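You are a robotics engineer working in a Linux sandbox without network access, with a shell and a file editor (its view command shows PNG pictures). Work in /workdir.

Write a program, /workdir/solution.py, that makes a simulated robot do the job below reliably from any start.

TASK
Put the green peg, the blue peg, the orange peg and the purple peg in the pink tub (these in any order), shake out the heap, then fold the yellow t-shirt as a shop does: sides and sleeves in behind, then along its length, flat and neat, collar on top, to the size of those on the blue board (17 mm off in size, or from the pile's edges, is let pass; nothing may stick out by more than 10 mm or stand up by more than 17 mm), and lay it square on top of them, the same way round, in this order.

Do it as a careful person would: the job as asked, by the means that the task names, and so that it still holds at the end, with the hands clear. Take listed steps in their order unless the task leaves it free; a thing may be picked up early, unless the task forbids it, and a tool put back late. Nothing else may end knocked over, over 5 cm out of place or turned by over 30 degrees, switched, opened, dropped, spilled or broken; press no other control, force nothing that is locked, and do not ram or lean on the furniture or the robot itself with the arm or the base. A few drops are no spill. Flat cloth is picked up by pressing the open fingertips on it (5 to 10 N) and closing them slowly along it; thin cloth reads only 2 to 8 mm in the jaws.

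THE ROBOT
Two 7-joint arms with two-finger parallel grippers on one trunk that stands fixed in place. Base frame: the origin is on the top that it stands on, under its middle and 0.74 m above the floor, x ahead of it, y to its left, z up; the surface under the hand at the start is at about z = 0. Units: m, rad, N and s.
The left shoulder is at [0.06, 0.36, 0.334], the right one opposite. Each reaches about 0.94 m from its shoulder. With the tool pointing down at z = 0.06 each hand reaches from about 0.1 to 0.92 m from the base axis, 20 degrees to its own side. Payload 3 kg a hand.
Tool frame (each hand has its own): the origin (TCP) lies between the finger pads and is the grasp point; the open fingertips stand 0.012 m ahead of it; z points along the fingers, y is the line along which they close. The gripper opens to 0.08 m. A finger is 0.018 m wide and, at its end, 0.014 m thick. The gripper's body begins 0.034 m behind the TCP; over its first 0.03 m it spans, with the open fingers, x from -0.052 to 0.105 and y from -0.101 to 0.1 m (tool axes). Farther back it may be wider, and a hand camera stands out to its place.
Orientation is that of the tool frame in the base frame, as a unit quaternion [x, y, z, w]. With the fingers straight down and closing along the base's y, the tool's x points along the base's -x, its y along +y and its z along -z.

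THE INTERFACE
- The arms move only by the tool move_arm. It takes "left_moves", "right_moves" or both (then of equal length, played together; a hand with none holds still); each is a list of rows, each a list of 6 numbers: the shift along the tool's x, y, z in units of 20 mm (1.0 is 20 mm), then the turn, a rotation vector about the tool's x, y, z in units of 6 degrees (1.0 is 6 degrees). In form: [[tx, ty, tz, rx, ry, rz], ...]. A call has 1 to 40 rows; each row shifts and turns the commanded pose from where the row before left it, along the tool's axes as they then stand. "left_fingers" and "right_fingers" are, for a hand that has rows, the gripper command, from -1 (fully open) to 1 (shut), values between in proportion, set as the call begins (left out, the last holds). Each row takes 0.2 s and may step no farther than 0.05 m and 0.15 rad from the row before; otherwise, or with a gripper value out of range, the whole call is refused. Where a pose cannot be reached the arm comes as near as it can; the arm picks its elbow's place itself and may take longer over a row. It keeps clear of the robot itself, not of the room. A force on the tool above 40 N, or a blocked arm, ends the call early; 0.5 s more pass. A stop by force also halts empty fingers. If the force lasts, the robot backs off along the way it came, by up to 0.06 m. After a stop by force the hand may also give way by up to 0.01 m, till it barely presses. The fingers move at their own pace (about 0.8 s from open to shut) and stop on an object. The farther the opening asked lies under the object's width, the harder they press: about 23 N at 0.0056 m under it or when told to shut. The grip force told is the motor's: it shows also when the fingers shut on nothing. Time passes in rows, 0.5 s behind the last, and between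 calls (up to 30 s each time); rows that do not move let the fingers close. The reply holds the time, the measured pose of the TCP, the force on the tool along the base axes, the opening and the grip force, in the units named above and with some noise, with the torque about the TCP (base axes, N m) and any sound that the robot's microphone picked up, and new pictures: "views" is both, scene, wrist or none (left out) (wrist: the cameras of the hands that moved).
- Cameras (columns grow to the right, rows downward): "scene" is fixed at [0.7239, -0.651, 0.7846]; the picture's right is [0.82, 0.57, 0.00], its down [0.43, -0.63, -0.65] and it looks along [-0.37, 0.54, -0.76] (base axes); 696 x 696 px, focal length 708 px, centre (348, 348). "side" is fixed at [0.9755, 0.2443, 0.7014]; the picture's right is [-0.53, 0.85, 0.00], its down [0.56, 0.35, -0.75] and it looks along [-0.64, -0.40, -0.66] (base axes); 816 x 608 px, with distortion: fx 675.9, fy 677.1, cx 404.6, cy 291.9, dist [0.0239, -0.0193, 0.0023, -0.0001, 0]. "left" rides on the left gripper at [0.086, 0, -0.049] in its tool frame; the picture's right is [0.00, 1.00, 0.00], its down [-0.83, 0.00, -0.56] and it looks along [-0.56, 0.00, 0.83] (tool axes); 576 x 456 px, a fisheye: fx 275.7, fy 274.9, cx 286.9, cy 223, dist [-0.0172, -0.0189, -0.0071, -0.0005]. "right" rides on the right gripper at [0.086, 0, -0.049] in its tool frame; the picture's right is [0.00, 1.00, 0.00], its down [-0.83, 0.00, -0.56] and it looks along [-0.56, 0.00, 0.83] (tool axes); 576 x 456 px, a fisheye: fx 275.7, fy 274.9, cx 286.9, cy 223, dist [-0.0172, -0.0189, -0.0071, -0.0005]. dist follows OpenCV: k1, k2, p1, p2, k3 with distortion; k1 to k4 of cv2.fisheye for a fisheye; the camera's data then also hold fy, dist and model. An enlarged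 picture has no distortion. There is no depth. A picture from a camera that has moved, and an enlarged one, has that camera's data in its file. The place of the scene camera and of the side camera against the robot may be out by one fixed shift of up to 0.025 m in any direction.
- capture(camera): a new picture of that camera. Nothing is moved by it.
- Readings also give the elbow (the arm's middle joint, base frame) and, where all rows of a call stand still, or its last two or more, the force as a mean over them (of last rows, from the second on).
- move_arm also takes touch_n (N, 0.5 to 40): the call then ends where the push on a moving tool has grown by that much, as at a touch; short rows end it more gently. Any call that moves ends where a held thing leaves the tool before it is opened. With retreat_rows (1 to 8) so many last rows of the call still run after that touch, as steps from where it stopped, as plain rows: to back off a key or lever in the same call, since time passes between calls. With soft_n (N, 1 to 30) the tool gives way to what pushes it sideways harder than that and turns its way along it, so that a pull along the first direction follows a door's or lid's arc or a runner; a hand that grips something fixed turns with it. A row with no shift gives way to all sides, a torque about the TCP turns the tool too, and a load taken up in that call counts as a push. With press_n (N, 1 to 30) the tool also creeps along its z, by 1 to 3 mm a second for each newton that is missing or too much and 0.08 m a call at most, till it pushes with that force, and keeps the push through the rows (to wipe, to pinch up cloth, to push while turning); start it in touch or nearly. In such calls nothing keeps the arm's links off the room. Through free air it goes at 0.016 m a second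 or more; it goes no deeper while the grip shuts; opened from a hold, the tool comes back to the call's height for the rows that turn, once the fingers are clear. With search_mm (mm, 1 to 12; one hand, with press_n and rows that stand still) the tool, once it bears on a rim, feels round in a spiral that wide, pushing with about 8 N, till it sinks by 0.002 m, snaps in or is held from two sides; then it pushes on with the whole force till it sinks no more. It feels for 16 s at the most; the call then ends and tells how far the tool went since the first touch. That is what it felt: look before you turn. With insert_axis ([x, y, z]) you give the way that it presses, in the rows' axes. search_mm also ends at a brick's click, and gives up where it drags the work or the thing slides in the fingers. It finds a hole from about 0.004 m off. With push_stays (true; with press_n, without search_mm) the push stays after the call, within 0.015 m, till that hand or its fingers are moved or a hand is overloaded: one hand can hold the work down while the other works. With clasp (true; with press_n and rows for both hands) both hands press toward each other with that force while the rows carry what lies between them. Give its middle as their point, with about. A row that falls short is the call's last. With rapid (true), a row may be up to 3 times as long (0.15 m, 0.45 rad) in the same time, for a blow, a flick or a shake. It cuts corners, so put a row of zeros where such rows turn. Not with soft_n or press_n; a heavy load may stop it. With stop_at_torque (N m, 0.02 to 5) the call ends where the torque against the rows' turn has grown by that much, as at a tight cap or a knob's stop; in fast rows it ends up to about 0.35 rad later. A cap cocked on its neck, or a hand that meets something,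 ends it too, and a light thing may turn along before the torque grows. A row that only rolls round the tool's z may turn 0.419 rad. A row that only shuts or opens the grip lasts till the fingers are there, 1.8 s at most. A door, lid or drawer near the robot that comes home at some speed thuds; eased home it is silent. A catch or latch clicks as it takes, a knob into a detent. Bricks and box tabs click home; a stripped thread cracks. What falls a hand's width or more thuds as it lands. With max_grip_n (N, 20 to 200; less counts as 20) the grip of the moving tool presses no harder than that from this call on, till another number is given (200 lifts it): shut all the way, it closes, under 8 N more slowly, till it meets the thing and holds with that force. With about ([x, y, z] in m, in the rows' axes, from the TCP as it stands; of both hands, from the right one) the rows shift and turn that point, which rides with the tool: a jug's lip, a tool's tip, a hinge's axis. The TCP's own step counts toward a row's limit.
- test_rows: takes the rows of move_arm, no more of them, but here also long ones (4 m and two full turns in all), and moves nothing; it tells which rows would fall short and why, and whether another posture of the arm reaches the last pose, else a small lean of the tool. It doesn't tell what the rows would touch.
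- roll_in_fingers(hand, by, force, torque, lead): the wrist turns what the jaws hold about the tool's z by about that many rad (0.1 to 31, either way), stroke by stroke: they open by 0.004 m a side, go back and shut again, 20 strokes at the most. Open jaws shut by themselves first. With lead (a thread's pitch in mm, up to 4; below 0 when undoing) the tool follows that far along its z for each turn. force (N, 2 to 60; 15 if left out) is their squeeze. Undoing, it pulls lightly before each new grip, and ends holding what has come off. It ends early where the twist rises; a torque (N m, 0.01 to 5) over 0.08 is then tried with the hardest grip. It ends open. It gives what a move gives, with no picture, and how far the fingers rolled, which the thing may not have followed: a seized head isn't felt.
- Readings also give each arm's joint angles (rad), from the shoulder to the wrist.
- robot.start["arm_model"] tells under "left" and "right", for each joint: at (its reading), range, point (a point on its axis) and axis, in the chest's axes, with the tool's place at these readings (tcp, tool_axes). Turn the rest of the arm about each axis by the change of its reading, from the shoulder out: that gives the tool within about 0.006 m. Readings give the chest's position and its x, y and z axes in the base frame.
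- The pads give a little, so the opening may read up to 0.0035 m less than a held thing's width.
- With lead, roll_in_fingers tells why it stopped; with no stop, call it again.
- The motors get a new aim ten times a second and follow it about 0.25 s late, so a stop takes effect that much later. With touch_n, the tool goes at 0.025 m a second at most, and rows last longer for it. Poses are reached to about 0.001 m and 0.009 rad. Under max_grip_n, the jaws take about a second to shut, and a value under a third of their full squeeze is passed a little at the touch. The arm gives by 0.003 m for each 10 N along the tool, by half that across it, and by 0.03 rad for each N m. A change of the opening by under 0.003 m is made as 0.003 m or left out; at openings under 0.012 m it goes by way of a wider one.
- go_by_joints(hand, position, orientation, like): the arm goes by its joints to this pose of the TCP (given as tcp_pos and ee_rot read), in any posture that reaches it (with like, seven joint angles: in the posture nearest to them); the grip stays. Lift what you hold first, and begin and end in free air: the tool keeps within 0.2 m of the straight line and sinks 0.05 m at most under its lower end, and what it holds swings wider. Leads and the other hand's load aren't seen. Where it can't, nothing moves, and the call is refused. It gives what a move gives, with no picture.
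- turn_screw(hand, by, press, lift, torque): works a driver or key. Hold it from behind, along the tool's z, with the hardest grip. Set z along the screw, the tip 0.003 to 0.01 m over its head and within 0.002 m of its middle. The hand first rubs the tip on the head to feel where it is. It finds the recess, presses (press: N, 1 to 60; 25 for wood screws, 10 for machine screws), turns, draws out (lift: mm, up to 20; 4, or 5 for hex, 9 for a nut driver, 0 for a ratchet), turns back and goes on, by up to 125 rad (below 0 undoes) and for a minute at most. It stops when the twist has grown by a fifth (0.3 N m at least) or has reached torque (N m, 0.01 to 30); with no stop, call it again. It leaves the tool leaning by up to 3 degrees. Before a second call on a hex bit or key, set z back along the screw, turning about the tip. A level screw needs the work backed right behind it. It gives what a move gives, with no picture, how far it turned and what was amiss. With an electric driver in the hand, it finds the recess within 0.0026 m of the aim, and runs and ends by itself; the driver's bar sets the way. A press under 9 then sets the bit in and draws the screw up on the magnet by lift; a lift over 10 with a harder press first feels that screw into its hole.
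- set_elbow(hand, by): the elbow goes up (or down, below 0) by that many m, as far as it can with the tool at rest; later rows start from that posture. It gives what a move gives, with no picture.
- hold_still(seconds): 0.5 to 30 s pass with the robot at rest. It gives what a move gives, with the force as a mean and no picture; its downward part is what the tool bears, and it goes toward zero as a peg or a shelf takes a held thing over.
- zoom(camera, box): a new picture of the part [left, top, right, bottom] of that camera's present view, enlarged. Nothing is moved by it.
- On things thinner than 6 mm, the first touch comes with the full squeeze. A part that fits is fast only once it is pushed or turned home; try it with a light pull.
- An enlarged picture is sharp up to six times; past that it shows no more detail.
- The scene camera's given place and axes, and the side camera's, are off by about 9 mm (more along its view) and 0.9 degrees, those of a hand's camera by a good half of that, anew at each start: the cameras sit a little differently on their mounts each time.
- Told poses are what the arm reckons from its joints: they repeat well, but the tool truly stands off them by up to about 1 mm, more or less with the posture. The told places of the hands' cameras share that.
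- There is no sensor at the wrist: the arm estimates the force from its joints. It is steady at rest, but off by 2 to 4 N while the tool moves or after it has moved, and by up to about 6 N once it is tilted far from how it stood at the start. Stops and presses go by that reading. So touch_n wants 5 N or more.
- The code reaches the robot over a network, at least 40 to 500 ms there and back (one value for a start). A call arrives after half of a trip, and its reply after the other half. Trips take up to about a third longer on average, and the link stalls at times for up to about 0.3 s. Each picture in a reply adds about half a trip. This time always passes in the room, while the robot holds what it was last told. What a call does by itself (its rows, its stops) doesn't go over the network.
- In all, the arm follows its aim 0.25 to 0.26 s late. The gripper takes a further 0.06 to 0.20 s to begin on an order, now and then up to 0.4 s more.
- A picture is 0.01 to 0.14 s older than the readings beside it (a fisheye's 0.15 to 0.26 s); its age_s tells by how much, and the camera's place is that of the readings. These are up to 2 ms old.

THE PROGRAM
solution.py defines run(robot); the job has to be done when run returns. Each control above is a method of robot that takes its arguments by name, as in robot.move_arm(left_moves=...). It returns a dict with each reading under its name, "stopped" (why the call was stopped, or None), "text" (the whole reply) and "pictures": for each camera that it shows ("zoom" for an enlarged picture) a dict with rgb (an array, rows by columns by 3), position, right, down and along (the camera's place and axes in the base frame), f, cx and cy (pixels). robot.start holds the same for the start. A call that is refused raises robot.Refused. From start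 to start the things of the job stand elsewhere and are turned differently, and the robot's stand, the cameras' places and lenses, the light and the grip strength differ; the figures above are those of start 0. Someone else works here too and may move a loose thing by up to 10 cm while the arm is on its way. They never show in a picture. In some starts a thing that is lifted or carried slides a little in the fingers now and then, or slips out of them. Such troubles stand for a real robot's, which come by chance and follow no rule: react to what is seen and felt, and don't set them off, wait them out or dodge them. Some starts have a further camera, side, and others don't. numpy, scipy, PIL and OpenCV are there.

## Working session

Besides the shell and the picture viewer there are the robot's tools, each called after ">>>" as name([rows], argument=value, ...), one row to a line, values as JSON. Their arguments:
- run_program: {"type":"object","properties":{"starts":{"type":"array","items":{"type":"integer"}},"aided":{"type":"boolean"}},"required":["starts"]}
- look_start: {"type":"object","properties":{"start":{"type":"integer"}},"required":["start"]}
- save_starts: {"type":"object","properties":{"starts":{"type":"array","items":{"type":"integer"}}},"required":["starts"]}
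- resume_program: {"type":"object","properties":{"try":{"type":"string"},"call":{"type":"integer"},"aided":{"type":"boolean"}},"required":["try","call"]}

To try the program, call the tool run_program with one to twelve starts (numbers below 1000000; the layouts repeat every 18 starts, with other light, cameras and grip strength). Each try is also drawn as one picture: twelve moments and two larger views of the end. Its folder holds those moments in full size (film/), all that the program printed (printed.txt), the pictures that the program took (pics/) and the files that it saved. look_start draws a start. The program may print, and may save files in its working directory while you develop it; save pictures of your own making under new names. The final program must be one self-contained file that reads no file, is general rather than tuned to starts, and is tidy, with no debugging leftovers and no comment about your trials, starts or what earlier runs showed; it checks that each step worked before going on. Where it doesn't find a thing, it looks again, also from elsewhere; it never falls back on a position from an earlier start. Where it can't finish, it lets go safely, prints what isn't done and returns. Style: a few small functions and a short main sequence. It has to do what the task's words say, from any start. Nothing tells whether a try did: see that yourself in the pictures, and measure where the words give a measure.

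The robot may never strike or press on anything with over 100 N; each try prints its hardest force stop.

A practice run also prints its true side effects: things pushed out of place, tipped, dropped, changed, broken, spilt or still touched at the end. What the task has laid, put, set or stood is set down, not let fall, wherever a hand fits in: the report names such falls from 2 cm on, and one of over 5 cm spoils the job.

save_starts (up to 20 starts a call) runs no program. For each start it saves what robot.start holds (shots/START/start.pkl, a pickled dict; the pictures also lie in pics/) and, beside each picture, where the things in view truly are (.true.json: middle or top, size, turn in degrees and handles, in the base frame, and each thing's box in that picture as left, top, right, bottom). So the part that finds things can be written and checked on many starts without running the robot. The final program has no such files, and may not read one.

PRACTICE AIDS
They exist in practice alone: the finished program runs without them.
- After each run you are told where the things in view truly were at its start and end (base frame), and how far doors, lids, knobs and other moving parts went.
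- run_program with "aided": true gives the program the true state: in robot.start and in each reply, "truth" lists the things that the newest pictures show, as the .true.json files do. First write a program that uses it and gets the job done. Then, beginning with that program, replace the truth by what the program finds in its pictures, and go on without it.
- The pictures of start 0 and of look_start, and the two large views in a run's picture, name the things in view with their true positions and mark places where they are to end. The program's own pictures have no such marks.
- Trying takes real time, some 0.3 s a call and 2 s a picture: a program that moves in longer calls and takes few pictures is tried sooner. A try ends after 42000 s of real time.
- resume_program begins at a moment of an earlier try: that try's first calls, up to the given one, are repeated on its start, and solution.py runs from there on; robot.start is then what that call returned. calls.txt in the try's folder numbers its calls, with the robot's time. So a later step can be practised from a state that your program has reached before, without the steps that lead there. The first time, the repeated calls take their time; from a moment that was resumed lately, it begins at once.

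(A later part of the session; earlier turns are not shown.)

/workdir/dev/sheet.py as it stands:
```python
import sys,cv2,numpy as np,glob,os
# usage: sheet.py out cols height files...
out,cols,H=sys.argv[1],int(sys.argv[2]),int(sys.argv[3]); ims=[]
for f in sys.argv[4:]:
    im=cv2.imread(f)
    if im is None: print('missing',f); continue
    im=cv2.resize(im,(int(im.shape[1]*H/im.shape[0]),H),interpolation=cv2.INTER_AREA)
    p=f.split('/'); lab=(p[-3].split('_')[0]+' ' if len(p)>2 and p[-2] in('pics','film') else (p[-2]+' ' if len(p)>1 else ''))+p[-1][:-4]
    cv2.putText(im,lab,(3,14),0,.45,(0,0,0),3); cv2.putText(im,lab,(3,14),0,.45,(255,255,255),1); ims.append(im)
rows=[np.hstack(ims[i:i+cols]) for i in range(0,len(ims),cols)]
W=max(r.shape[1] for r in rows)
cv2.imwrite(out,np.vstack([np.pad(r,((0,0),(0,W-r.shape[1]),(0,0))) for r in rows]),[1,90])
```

>>> run_program(starts=[0,18,36,54,72,90], aided=true)

```text
start 0: the program crashed; ended at 42 s after 12 calls; force stops 0; side effects: ts shirt is still touched; picture: runs/005_start0/film.png
truly, at the start (base frame, m): green peg middle [0.622, 0.008, 0.009], turned 157.0 degrees; tub top [0.553, -0.319, 0.004], turned 114.0 degrees; blue peg middle [0.556, 0.096, 0.009], turned 135.0 degrees; orange peg middle [0.479, 0.177, 0.009], turned 149.0 degrees; purple peg middle [0.545, -0.037, 0.009], turned -84.0 degrees; yellow t-shirt middle [0.464, -0.528, 0.032], its own corners (two of the hem, then the upper outer ends) [[0.522, -0.473, 0.001], [0.471, -0.526, 0.001], [0.362, -0.484, 0.001], [0.555, -0.551, 0.001]], the middle of its top edge [0.385, -0.565, 0.005], 21% lying open; pink tub middle [0.553, -0.319, 0.028], turned 114.0 degrees; washing basin middle [0.765, -0.215, 0.03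], turned 133.0 degrees
truly, at the end (base frame, m): green peg middle [0.622, 0.008, 0.009], turned 157.0 degrees; tub top [0.553, -0.319, 0.004], turned 114.0 degrees; blue peg middle [0.556, 0.096, 0.009], turned 135.0 degrees; orange peg middle [0.479, 0.177, 0.009], turned 149.0 degrees; purple peg middle [0.545, -0.037, 0.009], turned -84.0 degrees; yellow t-shirt middle [0.411, -0.144, 0.042], its own corners (two of the hem, then the upper outer ends) [[0.461, 0.032, 0.002], [0.4, -0.127, 0.01], [0.291, -0.305, 0.072], [0.488, -0.067, 0.002]], the middle of its top edge [0.36, -0.149, 0.002], 28% lying open; pink tub middle [0.553, -0.319, 0.028], turned 114.0 degrees; washing basin middle [0.765, -0.215, 0.03], turned 133.0 degrees; folded red t-shirt middle [0.264, 0.258, 0.018], turned 132.0 degrees; folded white t-shirt middle [0.262, 0.258, 0.039], turned 135.0 degrees; laundry board middle [0.266, 0.258, 0.004], turned 133.0 degrees
, 0.1] g0.0037 6.4
[37.6s real 1038]  err{'left': [-1.2, 2.3, -8.3]}  l [0.4629, -0.0764, 0.0617] F[0.3, -2.0, -1.5] g0.0065 2.7 | r [0.313, -0.3216, 0.0935] F[-0.3, 0.6, 0.1] g0.0037 6.1
[38.8s real 1077]  err{'left': [53.7, -84.8, -359.6], 'right': [58.4, 12.8, -356.5]}  l [0.459, -0.0704, 0.0904] F[0.7, -1.3, -1.9] g0.0065 2.8 | r [0.3131, -0.3216, 0.0935] F[-0.1, 0.5, 0.3] g0.0037 6.4
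     ['right hand out of reach, approached as far as the arm can: row 1 (row 1: joint 4 at its end (1 is at the shoulder); short by 0.026 m and 0.14 rad)']
   SHIRT {'centre': [0.41, -0.146, 0.038], 'corners': [[0.516, -0.034, 0.05], [0.391, 0.032, 0.012], [0.306, -0.341, 0.078], [0.323, -0.342, 0.078]], 'top_z': 0.101, 'own_corners': [[0.462, 0.037, 0.002], [0.396, -0.13, 0.007], [0.291, -0.305, 0.072], [0.486, -0.07, 0.001]], 'lies_open': 0.29, 'neck': [0.356, -0.152, 0.003]}
[40.6s real 1117]  err{'left': [29.2, -136.1, -351.1], 'right': [82.2, 68.0, -356.5]}  l [0.4583, -0.0666, 0.0989] F[0.9, -0.8, -0.9] g0.0065 2.4 | r [0.3131, -0.3215, 0.0935] F[0.1, 0.5, 0.3] g0.0037 6.3
     ['right hand out of reach, approached as far as the arm can: row 1 (row 1: joint 4 at its end (1 is at the shoulder); short by 0.01 m and 0.0 rad)']
   SHIRT {'centre': [0.411, -0.144, 0.042], 'corners': [[0.514, -0.031, 0.057], [0.398, 0.033, 0.013], [0.306, -0.341, 0.078], [0.321, -0.342, 0.084]], 'top_z': 0.104, 'own_corners': [[0.461, 0.032, 0.002], [0.4, -0.127, 0.01], [0.291, -0.305, 0.072], [0.488, -0.067, 0.002]], 'lies_open': 0.28, 'neck': [0.36, -0.149, 0.002]}
span 0.2934045159843318
Traceback (most recent call last):
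  File "solution.py", line 94, in run
    b.play({h:[(both(M,z,w)[h][0],b.cmd[h][1]) for z in (0.53,0.53,0.45,0.45,0.53,0.53,0.45,0.45)] for h in('left','right')},rapid=True)
    ~~~~~~^^^^^^^^^^^^^^^^^^^^^^^^^^^^^^^^^^^^^^^^^^^^^^^^^^^^^^^^^^^^^^^^^^^^^^^^^^^^^^^^^^^^^^^^^^^^^^^^^^^^^^^^^^^^^^^^^^^^^^^^^^^^^^
  File "solution.py", line 29, in play
    s.r=s.robot.move_arm(**a)
        ~~~~~~~~~~~~~~~~^^^^^
Refused: row 1 steps farther than a row can; nothing moved

start 18: the program crashed; ended at 35 s after 12 calls; force stops 0; side effects: ts shirt is still touched; picture: runs/005_start18/film.png
truly, at the start (base frame, m): green peg middle [0.622, 0.008, 0.009], turned 157.0 degrees; tub top [0.553, -0.319, 0.004], turned 114.0 degrees; blue peg middle [0.556, 0.096, 0.009], turned 135.0 degrees; orange peg middle [0.479, 0.177, 0.009], turned 149.0 degrees; purple peg middle [0.545, -0.037, 0.009], turned -84.0 degrees; yellow t-shirt middle [0.464, -0.528, 0.032], its own corners (two of the hem, then the upper outer ends) [[0.522, -0.473, 0.001], [0.471, -0.526, 0.001], [0.362, -0.484, 0.001], [0.555, -0.551, 0.001]], the middle of its top edge [0.385, -0.565, 0.005], 21% lying open; pink tub middle [0.553, -0.319, 0.028], turned 114.0 degrees; folded white t-shirt middle [0.262, 0.258, 0.039], turned 135.0 degrees; folded red t-shirt middle [0.264, 0.258, 0.018], turned 132.0 degrees; laundry board middle [0.266, 0.258, 0.004], turned 133.0 degrees
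truly, at the end (base frame, m): green peg middle [0.622, 0.008, 0.009], turned 157.0 degrees; tub top [0.553, -0.319, 0.004], turned 114.0 degrees; blue peg middle [0.556, 0.096, 0.009], turned 135.0 degrees; orange peg middle [0.479, 0.177, 0.009], turned 149.0 degrees; purple peg middle [0.547, -0.036, 0.009], turned -87.0 degrees; yellow t-shirt middle [0.409, -0.124, 0.047], its own corners (two of the hem, then the upper outer ends) [[0.418, -0.058, 0.002], [0.358, -0.141, 0.001], [0.312, -0.321, 0.066], [0.492, 0.013, 0.087]], the middle of its top edge [0.435, -0.139, 0.055], 28% lying open; pink tub middle [0.553, -0.319, 0.028], turned 114.0 degrees; folded white t-shirt middle [0.262, 0.258, 0.039], turned 135.0 degrees; folded red t-shirt middle [0.264, 0.258, 0.018], turned 132.0 degrees; laundry board middle [0.266, 0.258, 0.004], turned 133.0 degrees; washing basin middle [0.765, -0.215, 0.03], turned 133.0 degrees
g0.0042 30.0
[30.6s real 726]  err{'left': [-0.3, 0.3, -3.6]}  l [0.5048, 0.0039, 0.0664] F[0.5, -0.7, -2.2] g0.0049 29.6 | r [0.3132, -0.3248, 0.0938] F[0.3, 1.0, -0.5] g0.0043 30.1
[32.4s real 792]  err{'left': [89.1, -9.9, -340.5], 'right': [58.4, 9.7, -356.3]}  l [0.4944, 0.0045, 0.1095] F[-0.1, 0.1, -1.7] g0.0049 29.6 | r [0.3131, -0.3247, 0.0937] F[0.2, 0.7, -0.1] g0.0043 30.0
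     ['right hand out of reach, approached as far as the arm can: row 1 (row 1: joint 4 at its end (1 is at the shoulder); short by 0.04 m and 0.105 rad)']
   SHIRT {'centre': [0.409, -0.125, 0.044], 'corners': [[0.532, 0.026, 0.093], [0.438, 0.038, 0.025], [0.294, -0.323, 0.071], [0.317, -0.329, 0.076]], 'top_z': 0.127, 'own_corners': [[0.418, -0.058, 0.002], [0.358, -0.141, 0.001], [0.312, -0.321, 0.066], [0.494, 0.012, 0.079]], 'lies_open': 0.29, 'neck': [0.437, -0.141, 0.049]}
[33.8s real 836]  err{'left': [63.1, -63.4, -332.4], 'right': [82.2, 64.8, -356.3]}  l [0.4922, 0.0061, 0.1176] F[0.6, -1.0, -3.4] g0.0049 29.4 | r [0.3131, -0.3247, 0.0937] F[0.1, 0.7, -0.1] g0.0043 29.8
     ['right hand out of reach, approached as far as the arm can: row 1 (row 1: joint 4 at its end (1 is at the shoulder); short by 0.01 m and 0.0 rad)']
   SHIRT {'centre': [0.409, -0.124, 0.047], 'corners': [[0.53, 0.028, 0.101], [0.438, 0.039, 0.024], [0.294, -0.324, 0.071], [0.317, -0.329, 0.075]], 'top_z': 0.135, 'own_corners': [[0.418, -0.058, 0.002], [0.358, -0.141, 0.001], [0.312, -0.321, 0.066], [0.492, 0.013, 0.087]], 'lies_open': 0.28, 'neck': [0.435, -0.139, 0.055]}
span 0.37693057716242656
Traceback (most recent call last):
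  File "solution.py", line 94, in run
    b.play({h:[(both(M,z,w)[h][0],b.cmd[h][1]) for z in (0.53,0.53,0.45,0.45,0.53,0.53,0.45,0.45)] for h in('left','right')},rapid=True)
    ~~~~~~^^^^^^^^^^^^^^^^^^^^^^^^^^^^^^^^^^^^^^^^^^^^^^^^^^^^^^^^^^^^^^^^^^^^^^^^^^^^^^^^^^^^^^^^^^^^^^^^^^^^^^^^^^^^^^^^^^^^^^^^^^^^^^
  File "solution.py", line 29, in play
    s.r=s.robot.move_arm(**a)
        ~~~~~~~~~~~~~~~~^^^^^
Refused: row 1 steps farther than a row can; nothing moved

start 36: the program crashed; ended at 36 s after 12 calls; force stops 0; side effects: ts shirt is still touched; picture: runs/005_start36/film.png
truly, at the start (base frame, m): green peg middle [0.622, 0.008, 0.009], turned 157.0 degrees; tub top [0.553, -0.319, 0.004], turned 114.0 degrees; blue peg middle [0.556, 0.096, 0.009], turned 135.0 degrees; orange peg middle [0.479, 0.177, 0.009], turned 149.0 degrees; purple peg middle [0.545, -0.037, 0.009], turned -84.0 degrees; yellow t-shirt middle [0.464, -0.528, 0.032], its own corners (two of the hem, then the upper outer ends) [[0.522, -0.473, 0.001], [0.471, -0.526, 0.001], [0.362, -0.484, 0.001], [0.555, -0.551, 0.001]], the middle of its top edge [0.385, -0.565, 0.005], 21% lying open; pink tub middle [0.553, -0.319, 0.028], turned 114.0 degrees; folded white t-shirt middle [0.262, 0.258, 0.039], turned 135.0 degrees
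truly, at the end (base frame, m): green peg middle [0.622, 0.008, 0.009], turned 157.0 degrees; tub top [0.553, -0.319, 0.004], turned 114.0 degrees; blue peg middle [0.556, 0.096, 0.009], turned 135.0 degrees; orange peg middle [0.479, 0.177, 0.009], turned 149.0 degrees; purple peg middle [0.545, -0.037, 0.009], turned -84.0 degrees; yellow t-shirt middle [0.366, -0.129, 0.064], its own corners (two of the hem, then the upper outer ends) [[0.429, 0.032, 0.067], [0.414, -0.086, 0.072], [0.314, -0.303, 0.076], [0.396, -0.016, 0.098]], the middle of its top edge [0.396, -0.128, 0.05], 27% lying open; pink tub middle [0.553, -0.319, 0.028], turned 114.0 degrees; folded white t-shirt middle [0.262, 0.258, 0.039], turned 135.0 degrees; folded red t-shirt middle [0.264, 0.258, 0.018], turned 132.0 degrees; laundry board middle [0.266, 0.258, 0.004], turned 133.0 degrees; washing basin middle [0.765, -0.215, 0.03], turned 133.0 degrees
 g0.0033 33.1
[31.4s real 836]  err{'left': [-0.3, -1.1, -5.3]}  l [0.3936, -0.0251, 0.0647] F[-0.3, 0.6, -1.8] g0.006 19.2 | r [0.3124, -0.3226, 0.0935] F[-1.2, 0.5, -0.3] g0.0033 32.8
[32.7s real 899]  err{'left': [-10.3, -34.2, -336.7], 'right': [57.7, 12.1, -356.7]}  l [0.395, -0.0198, 0.1133] F[2.5, 1.6, -2.2] g0.006 18.5 | r [0.3124, -0.3223, 0.0933] F[-0.7, 0.1, -0.2] g0.0033 33.1
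     ['right hand out of reach, approached as far as the arm can: row 1 (row 1: joint 4 at its end (1 is at the shoulder); short by 0.045 m and 0.105 rad)']
   SHIRT {'centre': [0.366, -0.13, 0.057], 'corners': [[0.465, 0.002, 0.033], [0.353, 0.017, 0.076], [0.292, -0.336, 0.073], [0.316, -0.348, 0.07]], 'top_z': 0.128, 'own_corners': [[0.429, 0.029, 0.058], [0.414, -0.087, 0.064], [0.314, -0.303, 0.076], [0.395, -0.018, 0.09]], 'lies_open': 0.28, 'neck': [0.396, -0.13, 0.043]}
[34.3s real 975]  err{'left': [-32.8, -87.5, -328.1], 'right': [81.5, 67.1, -356.7]}  l [0.3963, -0.018, 0.1219] F[1.7, 1.6, -0.2] g0.006 18.6 | r [0.3124, -0.3224, 0.0933] F[-0.7, 0.1, -0.3] g0.0033 33.2
     ['right hand out of reach, approached as far as the arm can: row 1 (row 1: joint 4 at its end (1 is at the shoulder); short by 0.01 m and 0.0 rad)']
   SHIRT {'centre': [0.366, -0.128, 0.064], 'corners': [[0.465, 0.004, 0.041], [0.353, 0.019, 0.085], [0.292, -0.336, 0.073], [0.316, -0.348, 0.07]], 'top_z': 0.137, 'own_corners': [[0.428, 0.032, 0.067], [0.414, -0.085, 0.072], [0.314, -0.303, 0.076], [0.396, -0.016, 0.098]], 'lies_open': 0.27, 'neck': [0.396, -0.128, 0.05]}
span 0.3170434197393158
Traceback (most recent call last):
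  File "solution.py", line 94, in run
    b.play({h:[(both(M,z,w)[h][0],b.cmd[h][1]) for z in (0.53,0.53,0.45,0.45,0.53,0.53,0.45,0.45)] for h in('left','right')},rapid=True)
    ~~~~~~^^^^^^^^^^^^^^^^^^^^^^^^^^^^^^^^^^^^^^^^^^^^^^^^^^^^^^^^^^^^^^^^^^^^^^^^^^^^^^^^^^^^^^^^^^^^^^^^^^^^^^^^^^^^^^^^^^^^^^^^^^^^^^
  File "solution.py", line 29, in play
    s.r=s.robot.move_arm(**a)
        ~~~~~~~~~~~~~~~~^^^^^
Refused: row 1 steps farther than a row can; nothing moved

start 54: the program crashed; ended at 41 s after 12 calls; force stops 0; side effects: ts shirt is still touched; picture: runs/005_start54/film.png
truly, at the start (base frame, m): green peg middle [0.622, 0.008, 0.009], turned 157.0 degrees; tub top [0.553, -0.319, 0.004], turned 114.0 degrees; blue peg middle [0.556, 0.096, 0.009], turned 135.0 degrees; orange peg middle [0.479, 0.177, 0.009], turned 149.0 degrees; purple peg middle [0.545, -0.037, 0.009], turned -84.0 degrees; yellow t-shirt middle [0.464, -0.528, 0.032], its own corners (two of the hem, then the upper outer ends) [[0.522, -0.473, 0.001], [0.471, -0.526, 0.001], [0.362, -0.484, 0.001], [0.555, -0.551, 0.001]], the middle of its top edge [0.385, -0.565, 0.005], 21% lying open; pink tub middle [0.553, -0.319, 0.028], turned 114.0 degrees
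truly, at the end (base frame, m): green peg middle [0.622, 0.008, 0.009], turned 157.0 degrees; tub top [0.553, -0.319, 0.004], turned 114.0 degrees; blue peg middle [0.556, 0.096, 0.009], turned 135.0 degrees; orange peg middle [0.479, 0.177, 0.009], turned 149.0 degrees; purple peg middle [0.545, -0.037, 0.009], turned -84.0 degrees; yellow t-shirt middle [0.377, -0.157, 0.041], its own corners (two of the hem, then the upper outer ends) [[0.446, -0.134, 0.004], [0.384, 0.04, 0.002], [0.464, -0.021, 0.085], [0.37, -0.287, 0.058]], the middle of its top edge [0.363, -0.189, 0.002], 31% lying open; pink tub middle [0.553, -0.319, 0.028], turned 114.0 degrees; folded white t-shirt middle [0.262, 0.258, 0.039], turned 135.0 degrees; folded red t-shirt middle [0.264, 0.258, 0.018], turned 132.0 degrees; laundry board middle [0.266, 0.258, 0.004], turned 133.0 degrees; washing basin middle [0.765, -0.215, 0.03], turned 133.0 degrees
7, 0.2] g0.0045 3.0
[36.6s real 897]  err{'left': [-0.3, 0.9, -2.3]}  l [0.4694, -0.0286, 0.0677] F[-1.7, -0.3, -0.5] g0.0035 9.1 | r [0.3127, -0.3227, 0.0944] F[0.8, 1.9, 0.2] g0.0045 3.1
[37.8s real 936]  err{'left': [59.2, -40.3, -354.5], 'right': [58.1, 11.7, -355.6]}  l [0.4645, -0.0259, 0.0955] F[-1.3, -0.5, 0.1] g0.0035 8.9 | r [0.3128, -0.3227, 0.0944] F[0.8, 2.0, 0.3] g0.0045 4.2
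     ['right hand out of reach, approached as far as the arm can: row 1 (row 1: joint 4 at its end (1 is at the shoulder); short by 0.026 m and 0.14 rad)']
   SHIRT {'centre': [0.377, -0.158, 0.038], 'corners': [[0.469, -0.011, 0.081], [0.353, 0.044, 0.008], [0.311, -0.341, 0.073], [0.353, -0.326, 0.039]], 'top_z': 0.095, 'own_corners': [[0.452, -0.145, 0.002], [0.384, 0.04, 0.002], [0.465, -0.023, 0.076], [0.37, -0.288, 0.055]], 'lies_open': 0.32, 'neck': [0.36, -0.191, 0.002]}
[39.4s real 986]  err{'left': [35.2, -93.0, -345.1], 'right': [81.8, 66.8, -355.6]}  l [0.4643, -0.0235, 0.1049] F[-0.3, -0.9, 0.6] g0.0035 8.9 | r [0.3127, -0.3227, 0.0944] F[0.8, 2.1, 0.3] g0.0045 3.2
     ['right hand out of reach, approached as far as the arm can: row 1 (row 1: joint 4 at its end (1 is at the shoulder); short by 0.01 m and 0.0 rad)']
   SHIRT {'centre': [0.377, -0.157, 0.042], 'corners': [[0.469, -0.008, 0.091], [0.352, 0.044, 0.008], [0.311, -0.341, 0.072], [0.354, -0.324, 0.04]], 'top_z': 0.104, 'own_corners': [[0.448, -0.135, 0.004], [0.384, 0.04, 0.002], [0.464, -0.021, 0.085], [0.37, -0.287, 0.058]], 'lies_open': 0.31, 'neck': [0.363, -0.189, 0.002]}
span 0.3355792752837994
Traceback (most recent call last):
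  File "solution.py", line 94, in run
    b.play({h:[(both(M,z,w)[h][0],b.cmd[h][1]) for z in (0.53,0.53,0.45,0.45,0.53,0.53,0.45,0.45)] for h in('left','right')},rapid=True)
    ~~~~~~^^^^^^^^^^^^^^^^^^^^^^^^^^^^^^^^^^^^^^^^^^^^^^^^^^^^^^^^^^^^^^^^^^^^^^^^^^^^^^^^^^^^^^^^^^^^^^^^^^^^^^^^^^^^^^^^^^^^^^^^^^^^^^
  File "solution.py", line 29, in play
    s.r=s.robot.move_arm(**a)
        ~~~~~~~~~~~~~~~~^^^^^
Refused: row 1 steps farther than a row can; nothing moved

start 72: the program crashed; ended at 36 s after 12 calls; force stops 0; side effects: ts shirt is still touched; picture: runs/005_start72/film.png
truly, at the start (base frame, m): green peg middle [0.622, 0.008, 0.009], turned 157.0 degrees; tub top [0.553, -0.319, 0.004], turned 114.0 degrees; blue peg middle [0.556, 0.096, 0.009], turned 135.0 degrees; orange peg middle [0.479, 0.177, 0.009], turned 149.0 degrees; purple peg middle [0.545, -0.037, 0.009], turned -84.0 degrees; yellow t-shirt middle [0.464, -0.528, 0.032], its own corners (two of the hem, then the upper outer ends) [[0.522, -0.473, 0.001], [0.471, -0.526, 0.001], [0.362, -0.484, 0.001], [0.555, -0.551, 0.001]], the middle of its top edge [0.385, -0.565, 0.005], 21% lying open; pink tub middle [0.553, -0.319, 0.028], turned 114.0 degrees
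truly, at the end (base frame, m): green peg middle [0.622, 0.008, 0.009], turned 157.0 degrees; tub top [0.553, -0.319, 0.004], turned 114.0 degrees; blue peg middle [0.556, 0.096, 0.009], turned 135.0 degrees; orange peg middle [0.479, 0.177, 0.009], turned 149.0 degrees; purple peg middle [0.545, -0.037, 0.009], turned -84.0 degrees; yellow t-shirt middle [0.353, -0.175, 0.046], its own corners (two of the hem, then the upper outer ends) [[0.441, -0.11, 0.007], [0.391, 0.015, 0.002], [0.411, -0.031, 0.081], [0.312, -0.321, 0.081]], the middle of its top edge [0.359, -0.23, 0.003], 30% lying open; pink tub middle [0.553, -0.319, 0.028], turned 114.0 degrees; folded white t-shirt middle [0.262, 0.258, 0.039], turned 135.0 degrees; folded red t-shirt middle [0.264, 0.258, 0.018], turned 132.0 degrees; laundry board middle [0.266, 0.258, 0.004], turned 133.0 degrees; washing basin middle [0.765, -0.215, 0.03], turned 133.0 degrees
7] g0.005 36.0
[32.9s real 957]  err{'left': [-0.9, 0.9, -5.0]}  l [0.4249, -0.0554, 0.065] F[-1.1, -1.4, 1.1] g0.0026 5.0 | r [0.3132, -0.3187, 0.0972] F[-0.5, -2.1, -0.6] g0.005 35.7
[34.0s real 997]  err{'left': [17.8, -61.3, -336.3], 'right': [58.6, 15.6, -352.8]}  l [0.4231, -0.0469, 0.1137] F[-0.4, -0.8, 1.6] g0.0026 4.7 | r [0.3133, -0.3188, 0.0972] F[0.1, -1.0, 0.4] g0.005 35.9
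     ['right hand out of reach, approached as far as the arm can: row 1 (row 1: joint 4 at its end (1 is at the shoulder); short by 0.045 m and 0.105 rad)']
   SHIRT {'centre': [0.352, -0.177, 0.043], 'corners': [[0.413, 0.007, 0.015], [0.342, 0.024, 0.005], [0.279, -0.33, 0.074], [0.351, -0.354, 0.04]], 'top_z': 0.109, 'own_corners': [[0.441, -0.114, 0.002], [0.387, 0.014, 0.002], [0.416, -0.032, 0.073], [0.312, -0.321, 0.081]], 'lies_open': 0.31, 'neck': [0.359, -0.232, 0.003]}
[35.5s real 1044]  err{'left': [-6.3, -113.2, -328.1], 'right': [82.4, 70.7, -352.8]}  l [0.4228, -0.0437, 0.1219] F[-1.8, -1.2, -0.6] g0.0026 5.3 | r [0.3133, -0.3188, 0.0972] F[0.1, -1.0, 0.3] g0.005 36.0
     ['right hand out of reach, approached as far as the arm can: row 1 (row 1: joint 4 at its end (1 is at the shoulder); short by 0.01 m and 0.0 rad)']
   SHIRT {'centre': [0.353, -0.175, 0.046], 'corners': [[0.421, 0.003, 0.031], [0.347, 0.026, 0.007], [0.279, -0.33, 0.074], [0.351, -0.354, 0.04]], 'top_z': 0.117, 'own_corners': [[0.441, -0.11, 0.007], [0.391, 0.015, 0.002], [0.411, -0.031, 0.081], [0.312, -0.321, 0.081]], 'lies_open': 0.3, 'neck': [0.359, -0.23, 0.003]}
span 0.29712009356487484
Traceback (most recent call last):
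  File "solution.py", line 94, in run
    b.play({h:[(both(M,z,w)[h][0],b.cmd[h][1]) for z in (0.53,0.53,0.45,0.45,0.53,0.53,0.45,0.45)] for h in('left','right')},rapid=True)
    ~~~~~~^^^^^^^^^^^^^^^^^^^^^^^^^^^^^^^^^^^^^^^^^^^^^^^^^^^^^^^^^^^^^^^^^^^^^^^^^^^^^^^^^^^^^^^^^^^^^^^^^^^^^^^^^^^^^^^^^^^^^^^^^^^^^^
  File "solution.py", line 29, in play
    s.r=s.robot.move_arm(**a)
        ~~~~~~~~~~~~~~~~^^^^^
Refused: row 1 steps farther than a row can; nothing moved

start 90: the program crashed; ended at 35 s after 12 calls; force stops 0; side effects: ts shirt is still touched; picture: runs/005_start90/film.png
truly, at the start (base frame, m): green peg middle [0.622, 0.008, 0.009], turned 157.0 degrees; tub top [0.553, -0.319, 0.004], turned 114.0 degrees; blue peg middle [0.556, 0.096, 0.009], turned 135.0 degrees; orange peg middle [0.479, 0.177, 0.009], turned 149.0 degrees; purple peg middle [0.545, -0.037, 0.009], turned -84.0 degrees; yellow t-shirt middle [0.464, -0.528, 0.032], its own corners (two of the hem, then the upper outer ends) [[0.522, -0.473, 0.001], [0.471, -0.526, 0.001], [0.362, -0.484, 0.001], [0.555, -0.551, 0.001]], the middle of its top edge [0.385, -0.565, 0.005], 21% lying open; pink tub middle [0.553, -0.319, 0.028], turned 114.0 degrees; folded white t-shirt middle [0.262, 0.258, 0.039], turned 135.0 degrees
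truly, at the end (base frame, m): green peg middle [0.622, 0.008, 0.009], turned 157.0 degrees; tub top [0.553, -0.319, 0.004], turned 114.0 degrees; blue peg middle [0.556, 0.096, 0.009], turned 135.0 degrees; orange peg middle [0.479, 0.177, 0.009], turned 149.0 degrees; purple peg middle [0.545, -0.037, 0.009], turned -84.0 degrees; yellow t-shirt middle [0.377, -0.156, 0.038], its own corners (two of the hem, then the upper outer ends) [[0.46, -0.128, 0.055], [0.389, 0.02, 0.002], [0.475, -0.008, 0.078], [0.338, -0.254, 0.081]], the middle of its top edge [0.414, -0.172, 0.002], 35% lying open; pink tub middle [0.553, -0.319, 0.028], turned 114.0 degrees; folded red t-shirt middle [0.264, 0.258, 0.018], turned 132.0 degrees; folded white t-shirt middle [0.262, 0.258, 0.039], turned 135.0 degrees; laundry board middle [0.266, 0.258, 0.004], turned 133.0 degrees; washing basin middle [0.765, -0.215, 0.03], turned 133.0 degrees
1.2, -0.8] g0.0032 31.8
[32.1s real 881]  err{'left': [-0.3, -0.0, -2.6]}  l [0.4804, -0.0178, 0.0674] F[0.4, 1.5, -1.0] g0.003 9.3 | r [0.3133, -0.3202, 0.0952] F[0.3, -0.9, -0.9] g0.0032 31.3
[33.0s real 921]  err{'left': [72.2, -30.4, -365.6], 'right': [58.6, 14.1, -354.8]}  l [0.4775, -0.016, 0.0844] F[0.4, 0.1, -1.8] g0.003 9.5 | r [0.3133, -0.3203, 0.0952] F[0.3, -0.9, -0.9] g0.0032 31.8
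     ["right hand out of reach, approached as far as the arm can: row 1 (row 1: the arm would meet the robot's body; short by 0.016 m and 0.14 rad)"]
   SHIRT {'centre': [0.377, -0.157, 0.035], 'corners': [[0.499, -0.017, 0.069], [0.32, 0.004, 0.008], [0.287, -0.308, 0.089], [0.386, -0.315, 0.026]], 'top_z': 0.095, 'own_corners': [[0.461, -0.131, 0.049], [0.39, 0.019, 0.002], [0.476, -0.01, 0.068], [0.338, -0.254, 0.079]], 'lies_open': 0.35, 'neck': [0.414, -0.172, 0.002]}
[34.4s real 974]  err{'left': [47.1, -83.6, -355.8], 'right': [82.4, 69.3, -354.7]}  l [0.4762, -0.0141, 0.0942] F[0.9, 0.7, -1.5] g0.003 9.4 | r [0.3133, -0.3202, 0.0953] F[0.4, -0.9, -0.7] g0.0032 32.4
     ['right hand out of reach, approached as far as the arm can: row 1 (row 1: joint 4 at its end (1 is at the shoulder); short by 0.01 m and 0.0 rad)']
   SHIRT {'centre': [0.377, -0.156, 0.038], 'corners': [[0.498, -0.015, 0.078], [0.32, 0.004, 0.007], [0.289, -0.311, 0.087], [0.386, -0.314, 0.027]], 'top_z': 0.096, 'own_corners': [[0.46, -0.128, 0.055], [0.389, 0.02, 0.002], [0.475, -0.008, 0.078], [0.338, -0.254, 0.081]], 'lies_open': 0.34, 'neck': [0.414, -0.172, 0.002]}
span 0.3467489437619097
Traceback (most recent call last):
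  File "solution.py", line 94, in run
    b.play({h:[(both(M,z,w)[h][0],b.cmd[h][1]) for z in (0.53,0.53,0.45,0.45,0.53,0.53,0.45,0.45)] for h in('left','right')},rapid=True)
    ~~~~~~^^^^^^^^^^^^^^^^^^^^^^^^^^^^^^^^^^^^^^^^^^^^^^^^^^^^^^^^^^^^^^^^^^^^^^^^^^^^^^^^^^^^^^^^^^^^^^^^^^^^^^^^^^^^^^^^^^^^^^^^^^^^^^
  File "solution.py", line 29, in play
    s.r=s.robot.move_arm(**a)
        ~~~~~~~~~~~~~~~~^^^^^
Refused: row 1 steps farther than a row can; nothing moved
```

```bash
cd /workdir; grep -v SHIRT runs/005_start18/printed.txt | head -14 | cut -c1-260; ls runs/005_start18/pics/*.png | xargs -n1 basename | tr '\n' ' '; f=""; for s in 0 18 36 54 72 90; do f="$f $(ls runs/005_start$s/pics/*_side.png | sed -n 2p)"; done;  for s in 0 18 36 54 72 90; do f="$f $(ls runs/005_start$s/pics/*_side.png | sed -n 3p)"; done; python3 dev/sheet.py dev/v/a.jpg 3 400 $f
```

```text
lane 1
[3.3s real 22]  err{'right': [-0.6, -0.6, 2.1], 'left': [-0.4, -0.3, 0.7]}  l [0.4496, 0.2997, 0.4007] F[0.6, -1.3, -1.2] g0.08 0.0 | r [0.3614, -0.5036, 0.0151] F[-0.1, 1.2, 3.7] g0.04 0.1
[8.2s real 159]  err{'right': [1.1, 0.1, -2.2]}  l [0.4496, 0.2996, 0.4007] F[0.5, -1.6, -0.7] g0.08 0.1 | r [0.3631, -0.5029, 0.1478] F[0.1, 0.8, 0.0] g0.0043 30.1
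[13.7s real 274]  err{'right': [-1.3, 1.3, -2.0]}  l [0.4497, 0.2995, 0.4006] F[0.4, -1.7, -0.8] g0.08 0.0 | r [0.4587, 0.0213, 0.558] F[-0.3, 0.1, 0.2] g0.0042 30.2
[17.3s real 338]  err{'right': [0.0, 0.9, -0.3]}  l [0.4498, 0.2998, 0.4004] F[0.0, -1.4, -0.6] g0.08 0.1 | r [0.4587, 0.0222, 0.5577] F[-0.4, 0.3, -0.3] g0.0043 29.9
[22.8s real 471]  err{'right': [43.2, 95.1, 43.8], 'left': [13.0, 232.7, -53.2]}  l [0.445, 0.2072, 0.4213] F[-0.8, 0.4, -1.1] g0.04 0.1 | r [0.3132, -0.3249, 0.0938] F[0.3, 1.0, -0.3] g0.0042 30.1
     ['right hand out of reach, approached as far as the arm can: row 17 (row 17: joint 4 at its end (1 is at the shoulder); short by 0.019 m and 0.0 rad)']
[26.5s real 586]  err{'left': [0.7, 0.1, 3.1]}  l [0.5058, 0.0037, 0.0161] F[-2.2, 0.2, 6.1] g0.04 0.0 | r [0.3132, -0.3249, 0.0938] F[0.2, 0.8, -0.5] g0.0042 30.0
[30.6s real 726]  err{'left': [-0.3, 0.3, -3.6]}  l [0.5048, 0.0039, 0.0664] F[0.5, -0.7, -2.2] g0.0049 29.6 | r [0.3132, -0.3248, 0.0938] F[0.3, 1.0, -0.5] g0.0043 30.1
[32.4s real 792]  err{'left': [89.1, -9.9, -340.5], 'right': [58.4, 9.7, -356.3]}  l [0.4944, 0.0045, 0.1095] F[-0.1, 0.1, -1.7] g0.0049 29.6 | r [0.3131, -0.3247, 0.0937] F[0.2, 0.7, -0.1] g0.0043 30.0
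     ['right hand out of reach, approached as far as the arm can: row 1 (row 1: joint 4 at its end (1 is at the shoulder); short by 0.04 m and 0.105 rad)']
[33.8s real 836]  err{'left': [63.1, -63.4, -332.4], 'right': [82.2, 64.8, -356.3]}  l [0.4922, 0.0061, 0.1176] F[0.6, -1.0, -3.4] g0.0049 29.4 | r [0.3131, -0.3247, 0.0937] F[0.1, 0.7, -0.1] g0.0043 29.8
     ['right hand out of reach, approached as far as the arm can: row 1 (row 1: joint 4 at its end (1 is at the shoulder); short by 0.01 m and 0.0 rad)']
span 0.37693057716242656
000_left.png 000_right.png 000_scene.png 000_side.png 002_right.png 007_left.png 007_right.png 007_scene.png 008_side.png 009_left.png 010_left.png 012_left.png 012_right.png 012_scene.png 013_left.png 013_right.png 013_scene.png 014_side.png 
```

View /workdir/dev/v/a.jpg

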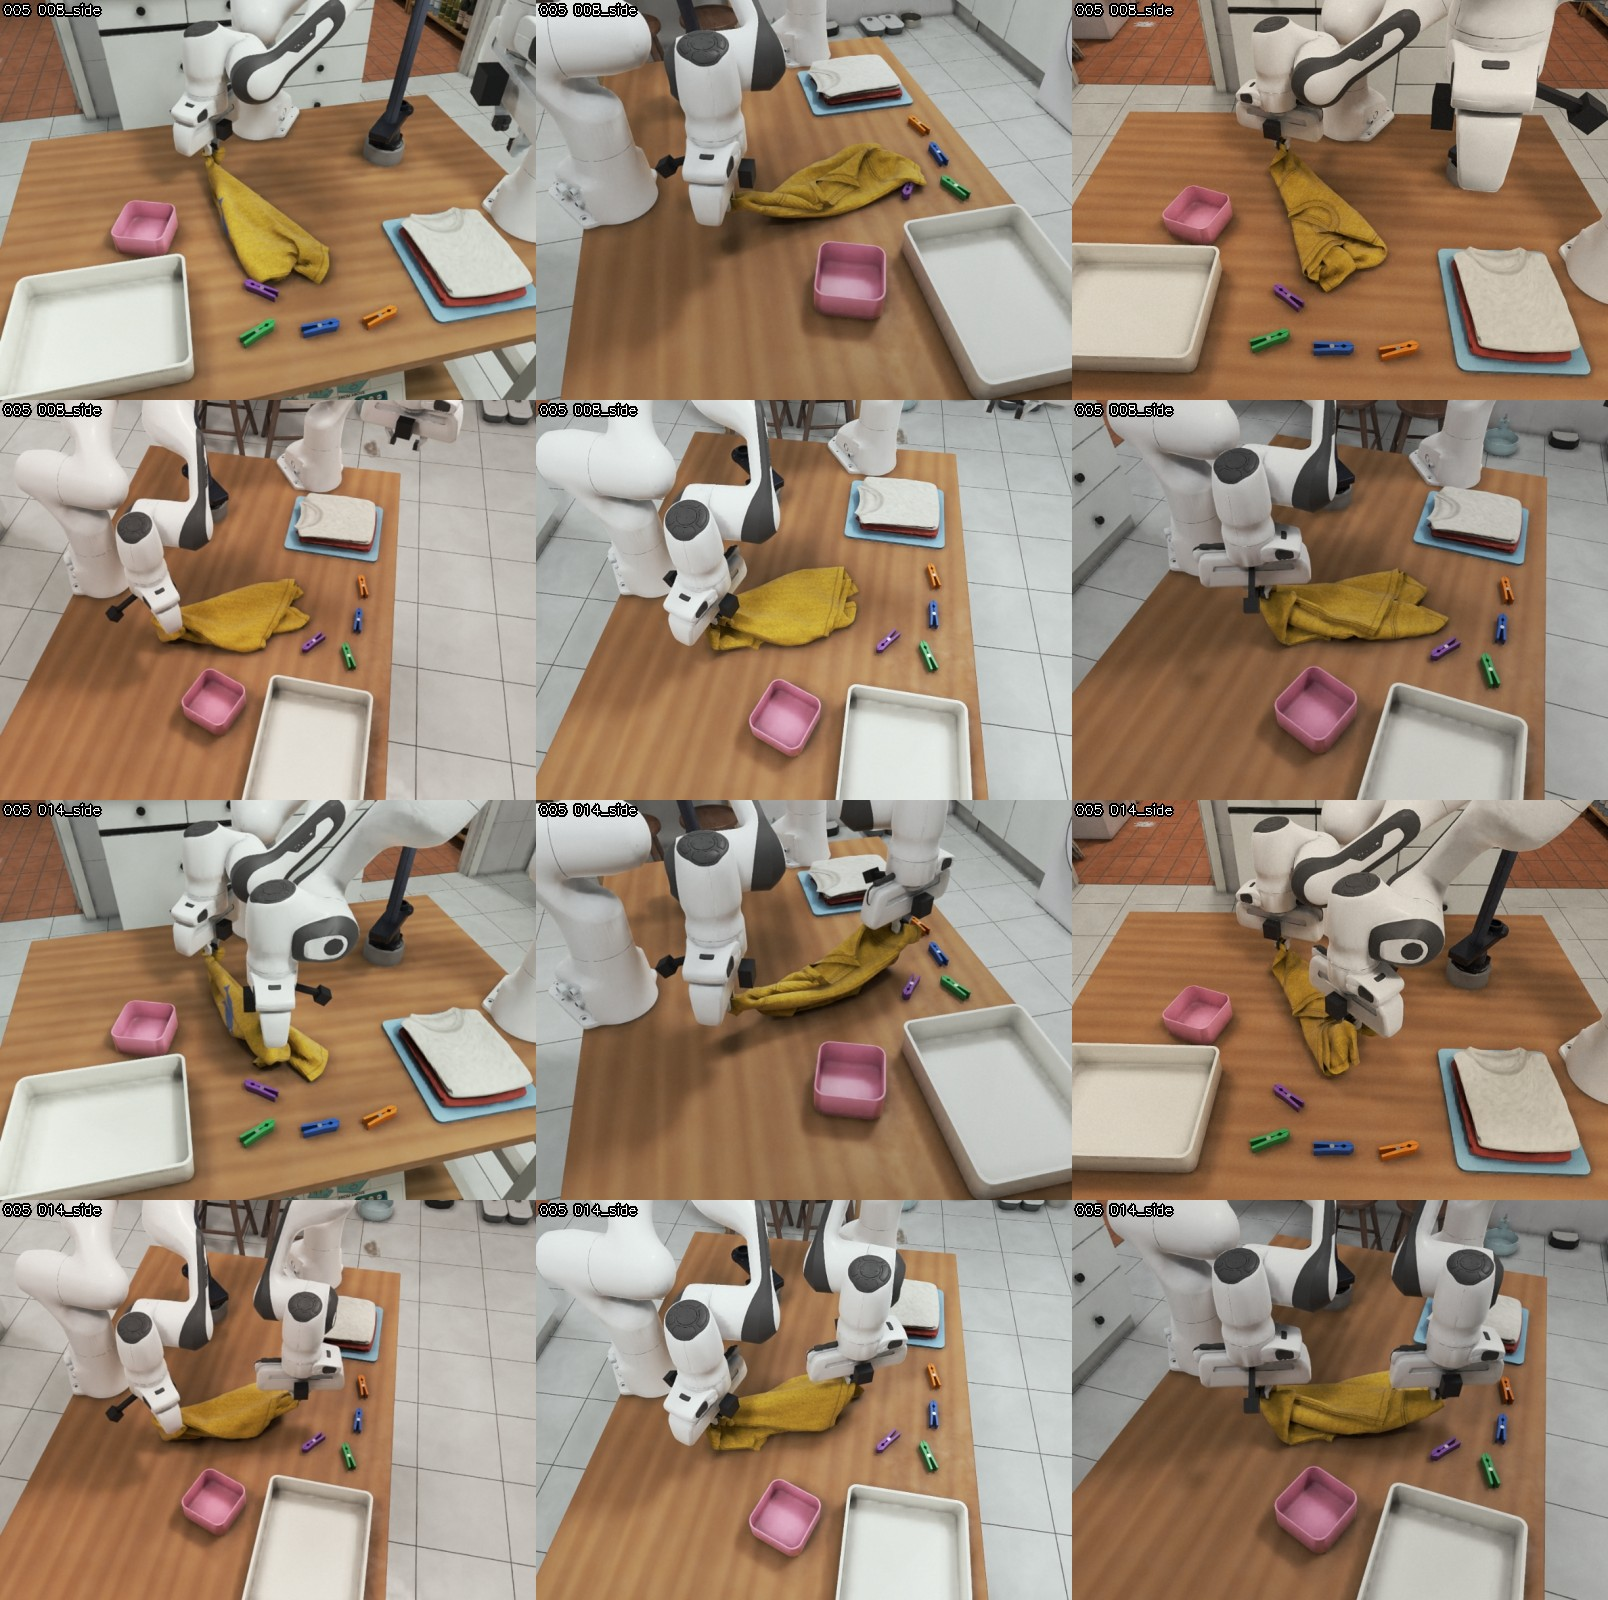

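```bash
cd /workdir; cat runs/005_start18/calls.txt | tr '\n' ';'; echo; for s in 0 36 54 72 90; do echo $s; grep '^\[' runs/005_start$s/printed.txt | sed -n '1,2p;4p;6,7p' | sed -e 's/err{[^}]*}//' | cut -c1-200; done; f=""; for s in 0 18 36 54 72 90; do f="$f runs/005_start$s/pics/002_right.png"; done; for s in 0 18 36 54 72 90; do f="$f $(ls runs/005_start$s/pics/*_left.png | sed -n 2p)"; done; python3 dev/sheet.py dev/v/a.jpg 3 340 $f
```

```text
1 3.3 s move_arm;2 8.2 s move_arm;3 13.7 s move_arm;4 17.3 s move_arm;5 22.8 s move_arm;6 23.3 s capture;7 26.5 s move_arm;8 30.6 s move_arm;9 32.4 s move_arm;10 33.8 s move_arm;11 34.3 s capture;
0
[4.4s real 32]    l [0.4498, 0.2998, 0.4] F[1.4, -0.5, -0.7] g0.0801 0.0 | r [0.3626, -0.5032, 0.0159] F[-1.7, 0.4, 13.2] g0.0298 0.0
[12.4s real 280]    l [0.4499, 0.2998, 0.4] F[1.4, -0.5, -0.5] g0.0801 0.1 | r [0.3621, -0.5032, 0.1465] F[-0.6, -1.1, 0.7] g0.0036 6.2
[20.6s real 436]    l [0.4498, 0.2994, 0.4] F[1.1, 0.1, -0.7] g0.0801 0.0 | r [0.4589, 0.0197, 0.5593] F[1.2, 0.7, -1.1] g0.0036 6.4
[30.0s real 705]    l [0.4656, -0.08, 0.0209] F[-3.5, 3.0, 15.4] g0.0398 0.1 | r [0.3131, -0.3215, 0.0936] F[-0.5, 0.7, 0.1] g0.0037 6.4
[37.6s real 1038]    l [0.4629, -0.0764, 0.0617] F[0.3, -2.0, -1.5] g0.0065 2.7 | r [0.313, -0.3216, 0.0935] F[-0.3, 0.6, 0.1] g0.0037 6.1
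36
[4.3s real 32]    l [0.45, 0.2999, 0.3996] F[1.6, 1.8, -0.8] g0.08 0.0 | r [0.3621, -0.503, 0.0157] F[-1.1, 0.9, 11.9] g0.0399 0.0
[8.0s real 154]    l [0.45, 0.2997, 0.3997] F[1.3, 0.5, -0.8] g0.08 0.1 | r [0.3618, -0.5033, 0.147] F[-1.3, 0.5, -0.6] g0.0034 33.4
[17.3s real 350]    l [0.45, 0.2998, 0.3997] F[1.3, 1.3, -0.7] g0.08 0.1 | r [0.4594, 0.0209, 0.559] F[-1.2, 0.5, -1.1] g0.0033 32.9
[26.9s real 651]    l [0.3939, -0.0229, 0.0171] F[-3.0, 2.7, 10.6] g0.0398 0.2 | r [0.3124, -0.3226, 0.0935] F[-1.3, 0.3, -0.5] g0.0033 33.1
[31.4s real 836]    l [0.3936, -0.0251, 0.0647] F[-0.3, 0.6, -1.8] g0.006 19.2 | r [0.3124, -0.3226, 0.0935] F[-1.2, 0.5, -0.3] g0.0033 32.8
54
[4.3s real 39]    l [0.4501, 0.2997, 0.3998] F[-1.1, -0.7, 0.1] g0.08 0.1 | r [0.5535, -0.5443, 0.018] F[-1.3, 1.9, 11.0] g0.0403 0.2
[12.2s real 283]    l [0.4502, 0.2995, 0.3998] F[-0.4, -0.5, 0.2] g0.08 0.1 | r [0.5513, -0.5419, 0.1453] F[1.2, 1.2, -1.7] g0.0045 3.3
[20.4s real 444]    l [0.4502, 0.2992, 0.3997] F[-1.1, -0.7, 0.9] g0.08 0.2 | r [0.4597, 0.02, 0.559] F[1.6, 0.9, 0.8] g0.0045 3.4
[29.1s real 665]    l [0.4684, -0.0315, 0.016] F[-1.7, -0.6, 5.1] g0.04 0.0 | r [0.3128, -0.3227, 0.0944] F[0.8, 1.7, 0.2] g0.0045 3.0
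[36.6s real 897]    l [0.4694, -0.0286, 0.0677] F[-1.7, -0.3, -0.5] g0.0035 9.1 | r [0.3127, -0.3227, 0.0944] F[0.8, 1.9, 0.2] g0.0045 3.1
72
[3.3s real 28]    l [0.4505, 0.3001, 0.4002] F[-2.2, 1.0, 1.5] g0.08 0.0 | r [0.5529, -0.5435, 0.0163] F[-4.7, -0.1, 8.2] g0.0401 0.7
[7.3s real 158]    l [0.4505, 0.2999, 0.4] F[-2.0, 0.9, 0.7] g0.08 0.0 | r [0.5524, -0.5424, 0.1469] F[-0.8, -3.2, -1.7] g0.005 35.5
[16.7s real 388]    l [0.4505, 0.2998, 0.4001] F[-0.2, -0.1, 1.5] g0.08 0.0 | r [0.4628, 0.0215, 0.5585] F[-1.4, -3.2, 0.1] g0.005 36.1
[25.5s real 653]    l [0.4254, -0.0571, 0.0186] F[-5.0, 0.6, 13.4] g0.04 0.0 | r [0.3133, -0.3188, 0.0973] F[-0.6, -2.2, -0.7] g0.005 36.0
[32.9s real 957]    l [0.4249, -0.0554, 0.065] F[-1.1, -1.4, 1.1] g0.0026 5.0 | r [0.3132, -0.3187, 0.0972] F[-0.5, -2.1, -0.6] g0.005 35.7
90
[4.5s real 43]    l [0.45, 0.3, 0.3994] F[0.7, 0.2, 0.4] g0.08 0.0 | r [0.5539, -0.5438, 0.0179] F[-2.4, -1.0, 10.7] g0.0302 0.4
[8.6s real 180]    l [0.4501, 0.2998, 0.3993] F[0.7, 0.5, 0.2] g0.08 0.0 | r [0.5509, -0.5426, 0.1448] F[0.7, -0.4, -1.4] g0.0032 32.3
[16.4s real 362]    l [0.4502, 0.2995, 0.3998] F[0.6, 0.6, 0.6] g0.08 0.1 | r [0.4578, 0.019, 0.5603] F[-0.4, -1.1, -2.2] g0.0032 31.8
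[24.7s real 609]    l [0.4805, -0.0178, 0.0151] F[1.5, 2.1, 6.3] g0.04 0.1 | r [0.3133, -0.3202, 0.0953] F[0.4, -1.2, -0.8] g0.0032 31.8
[32.1s real 881]    l [0.4804, -0.0178, 0.0674] F[0.4, 1.5, -1.0] g0.003 9.3 | r [0.3133, -0.3202, 0.0952] F[0.3, -0.9, -0.9] g0.0032 31.3
```

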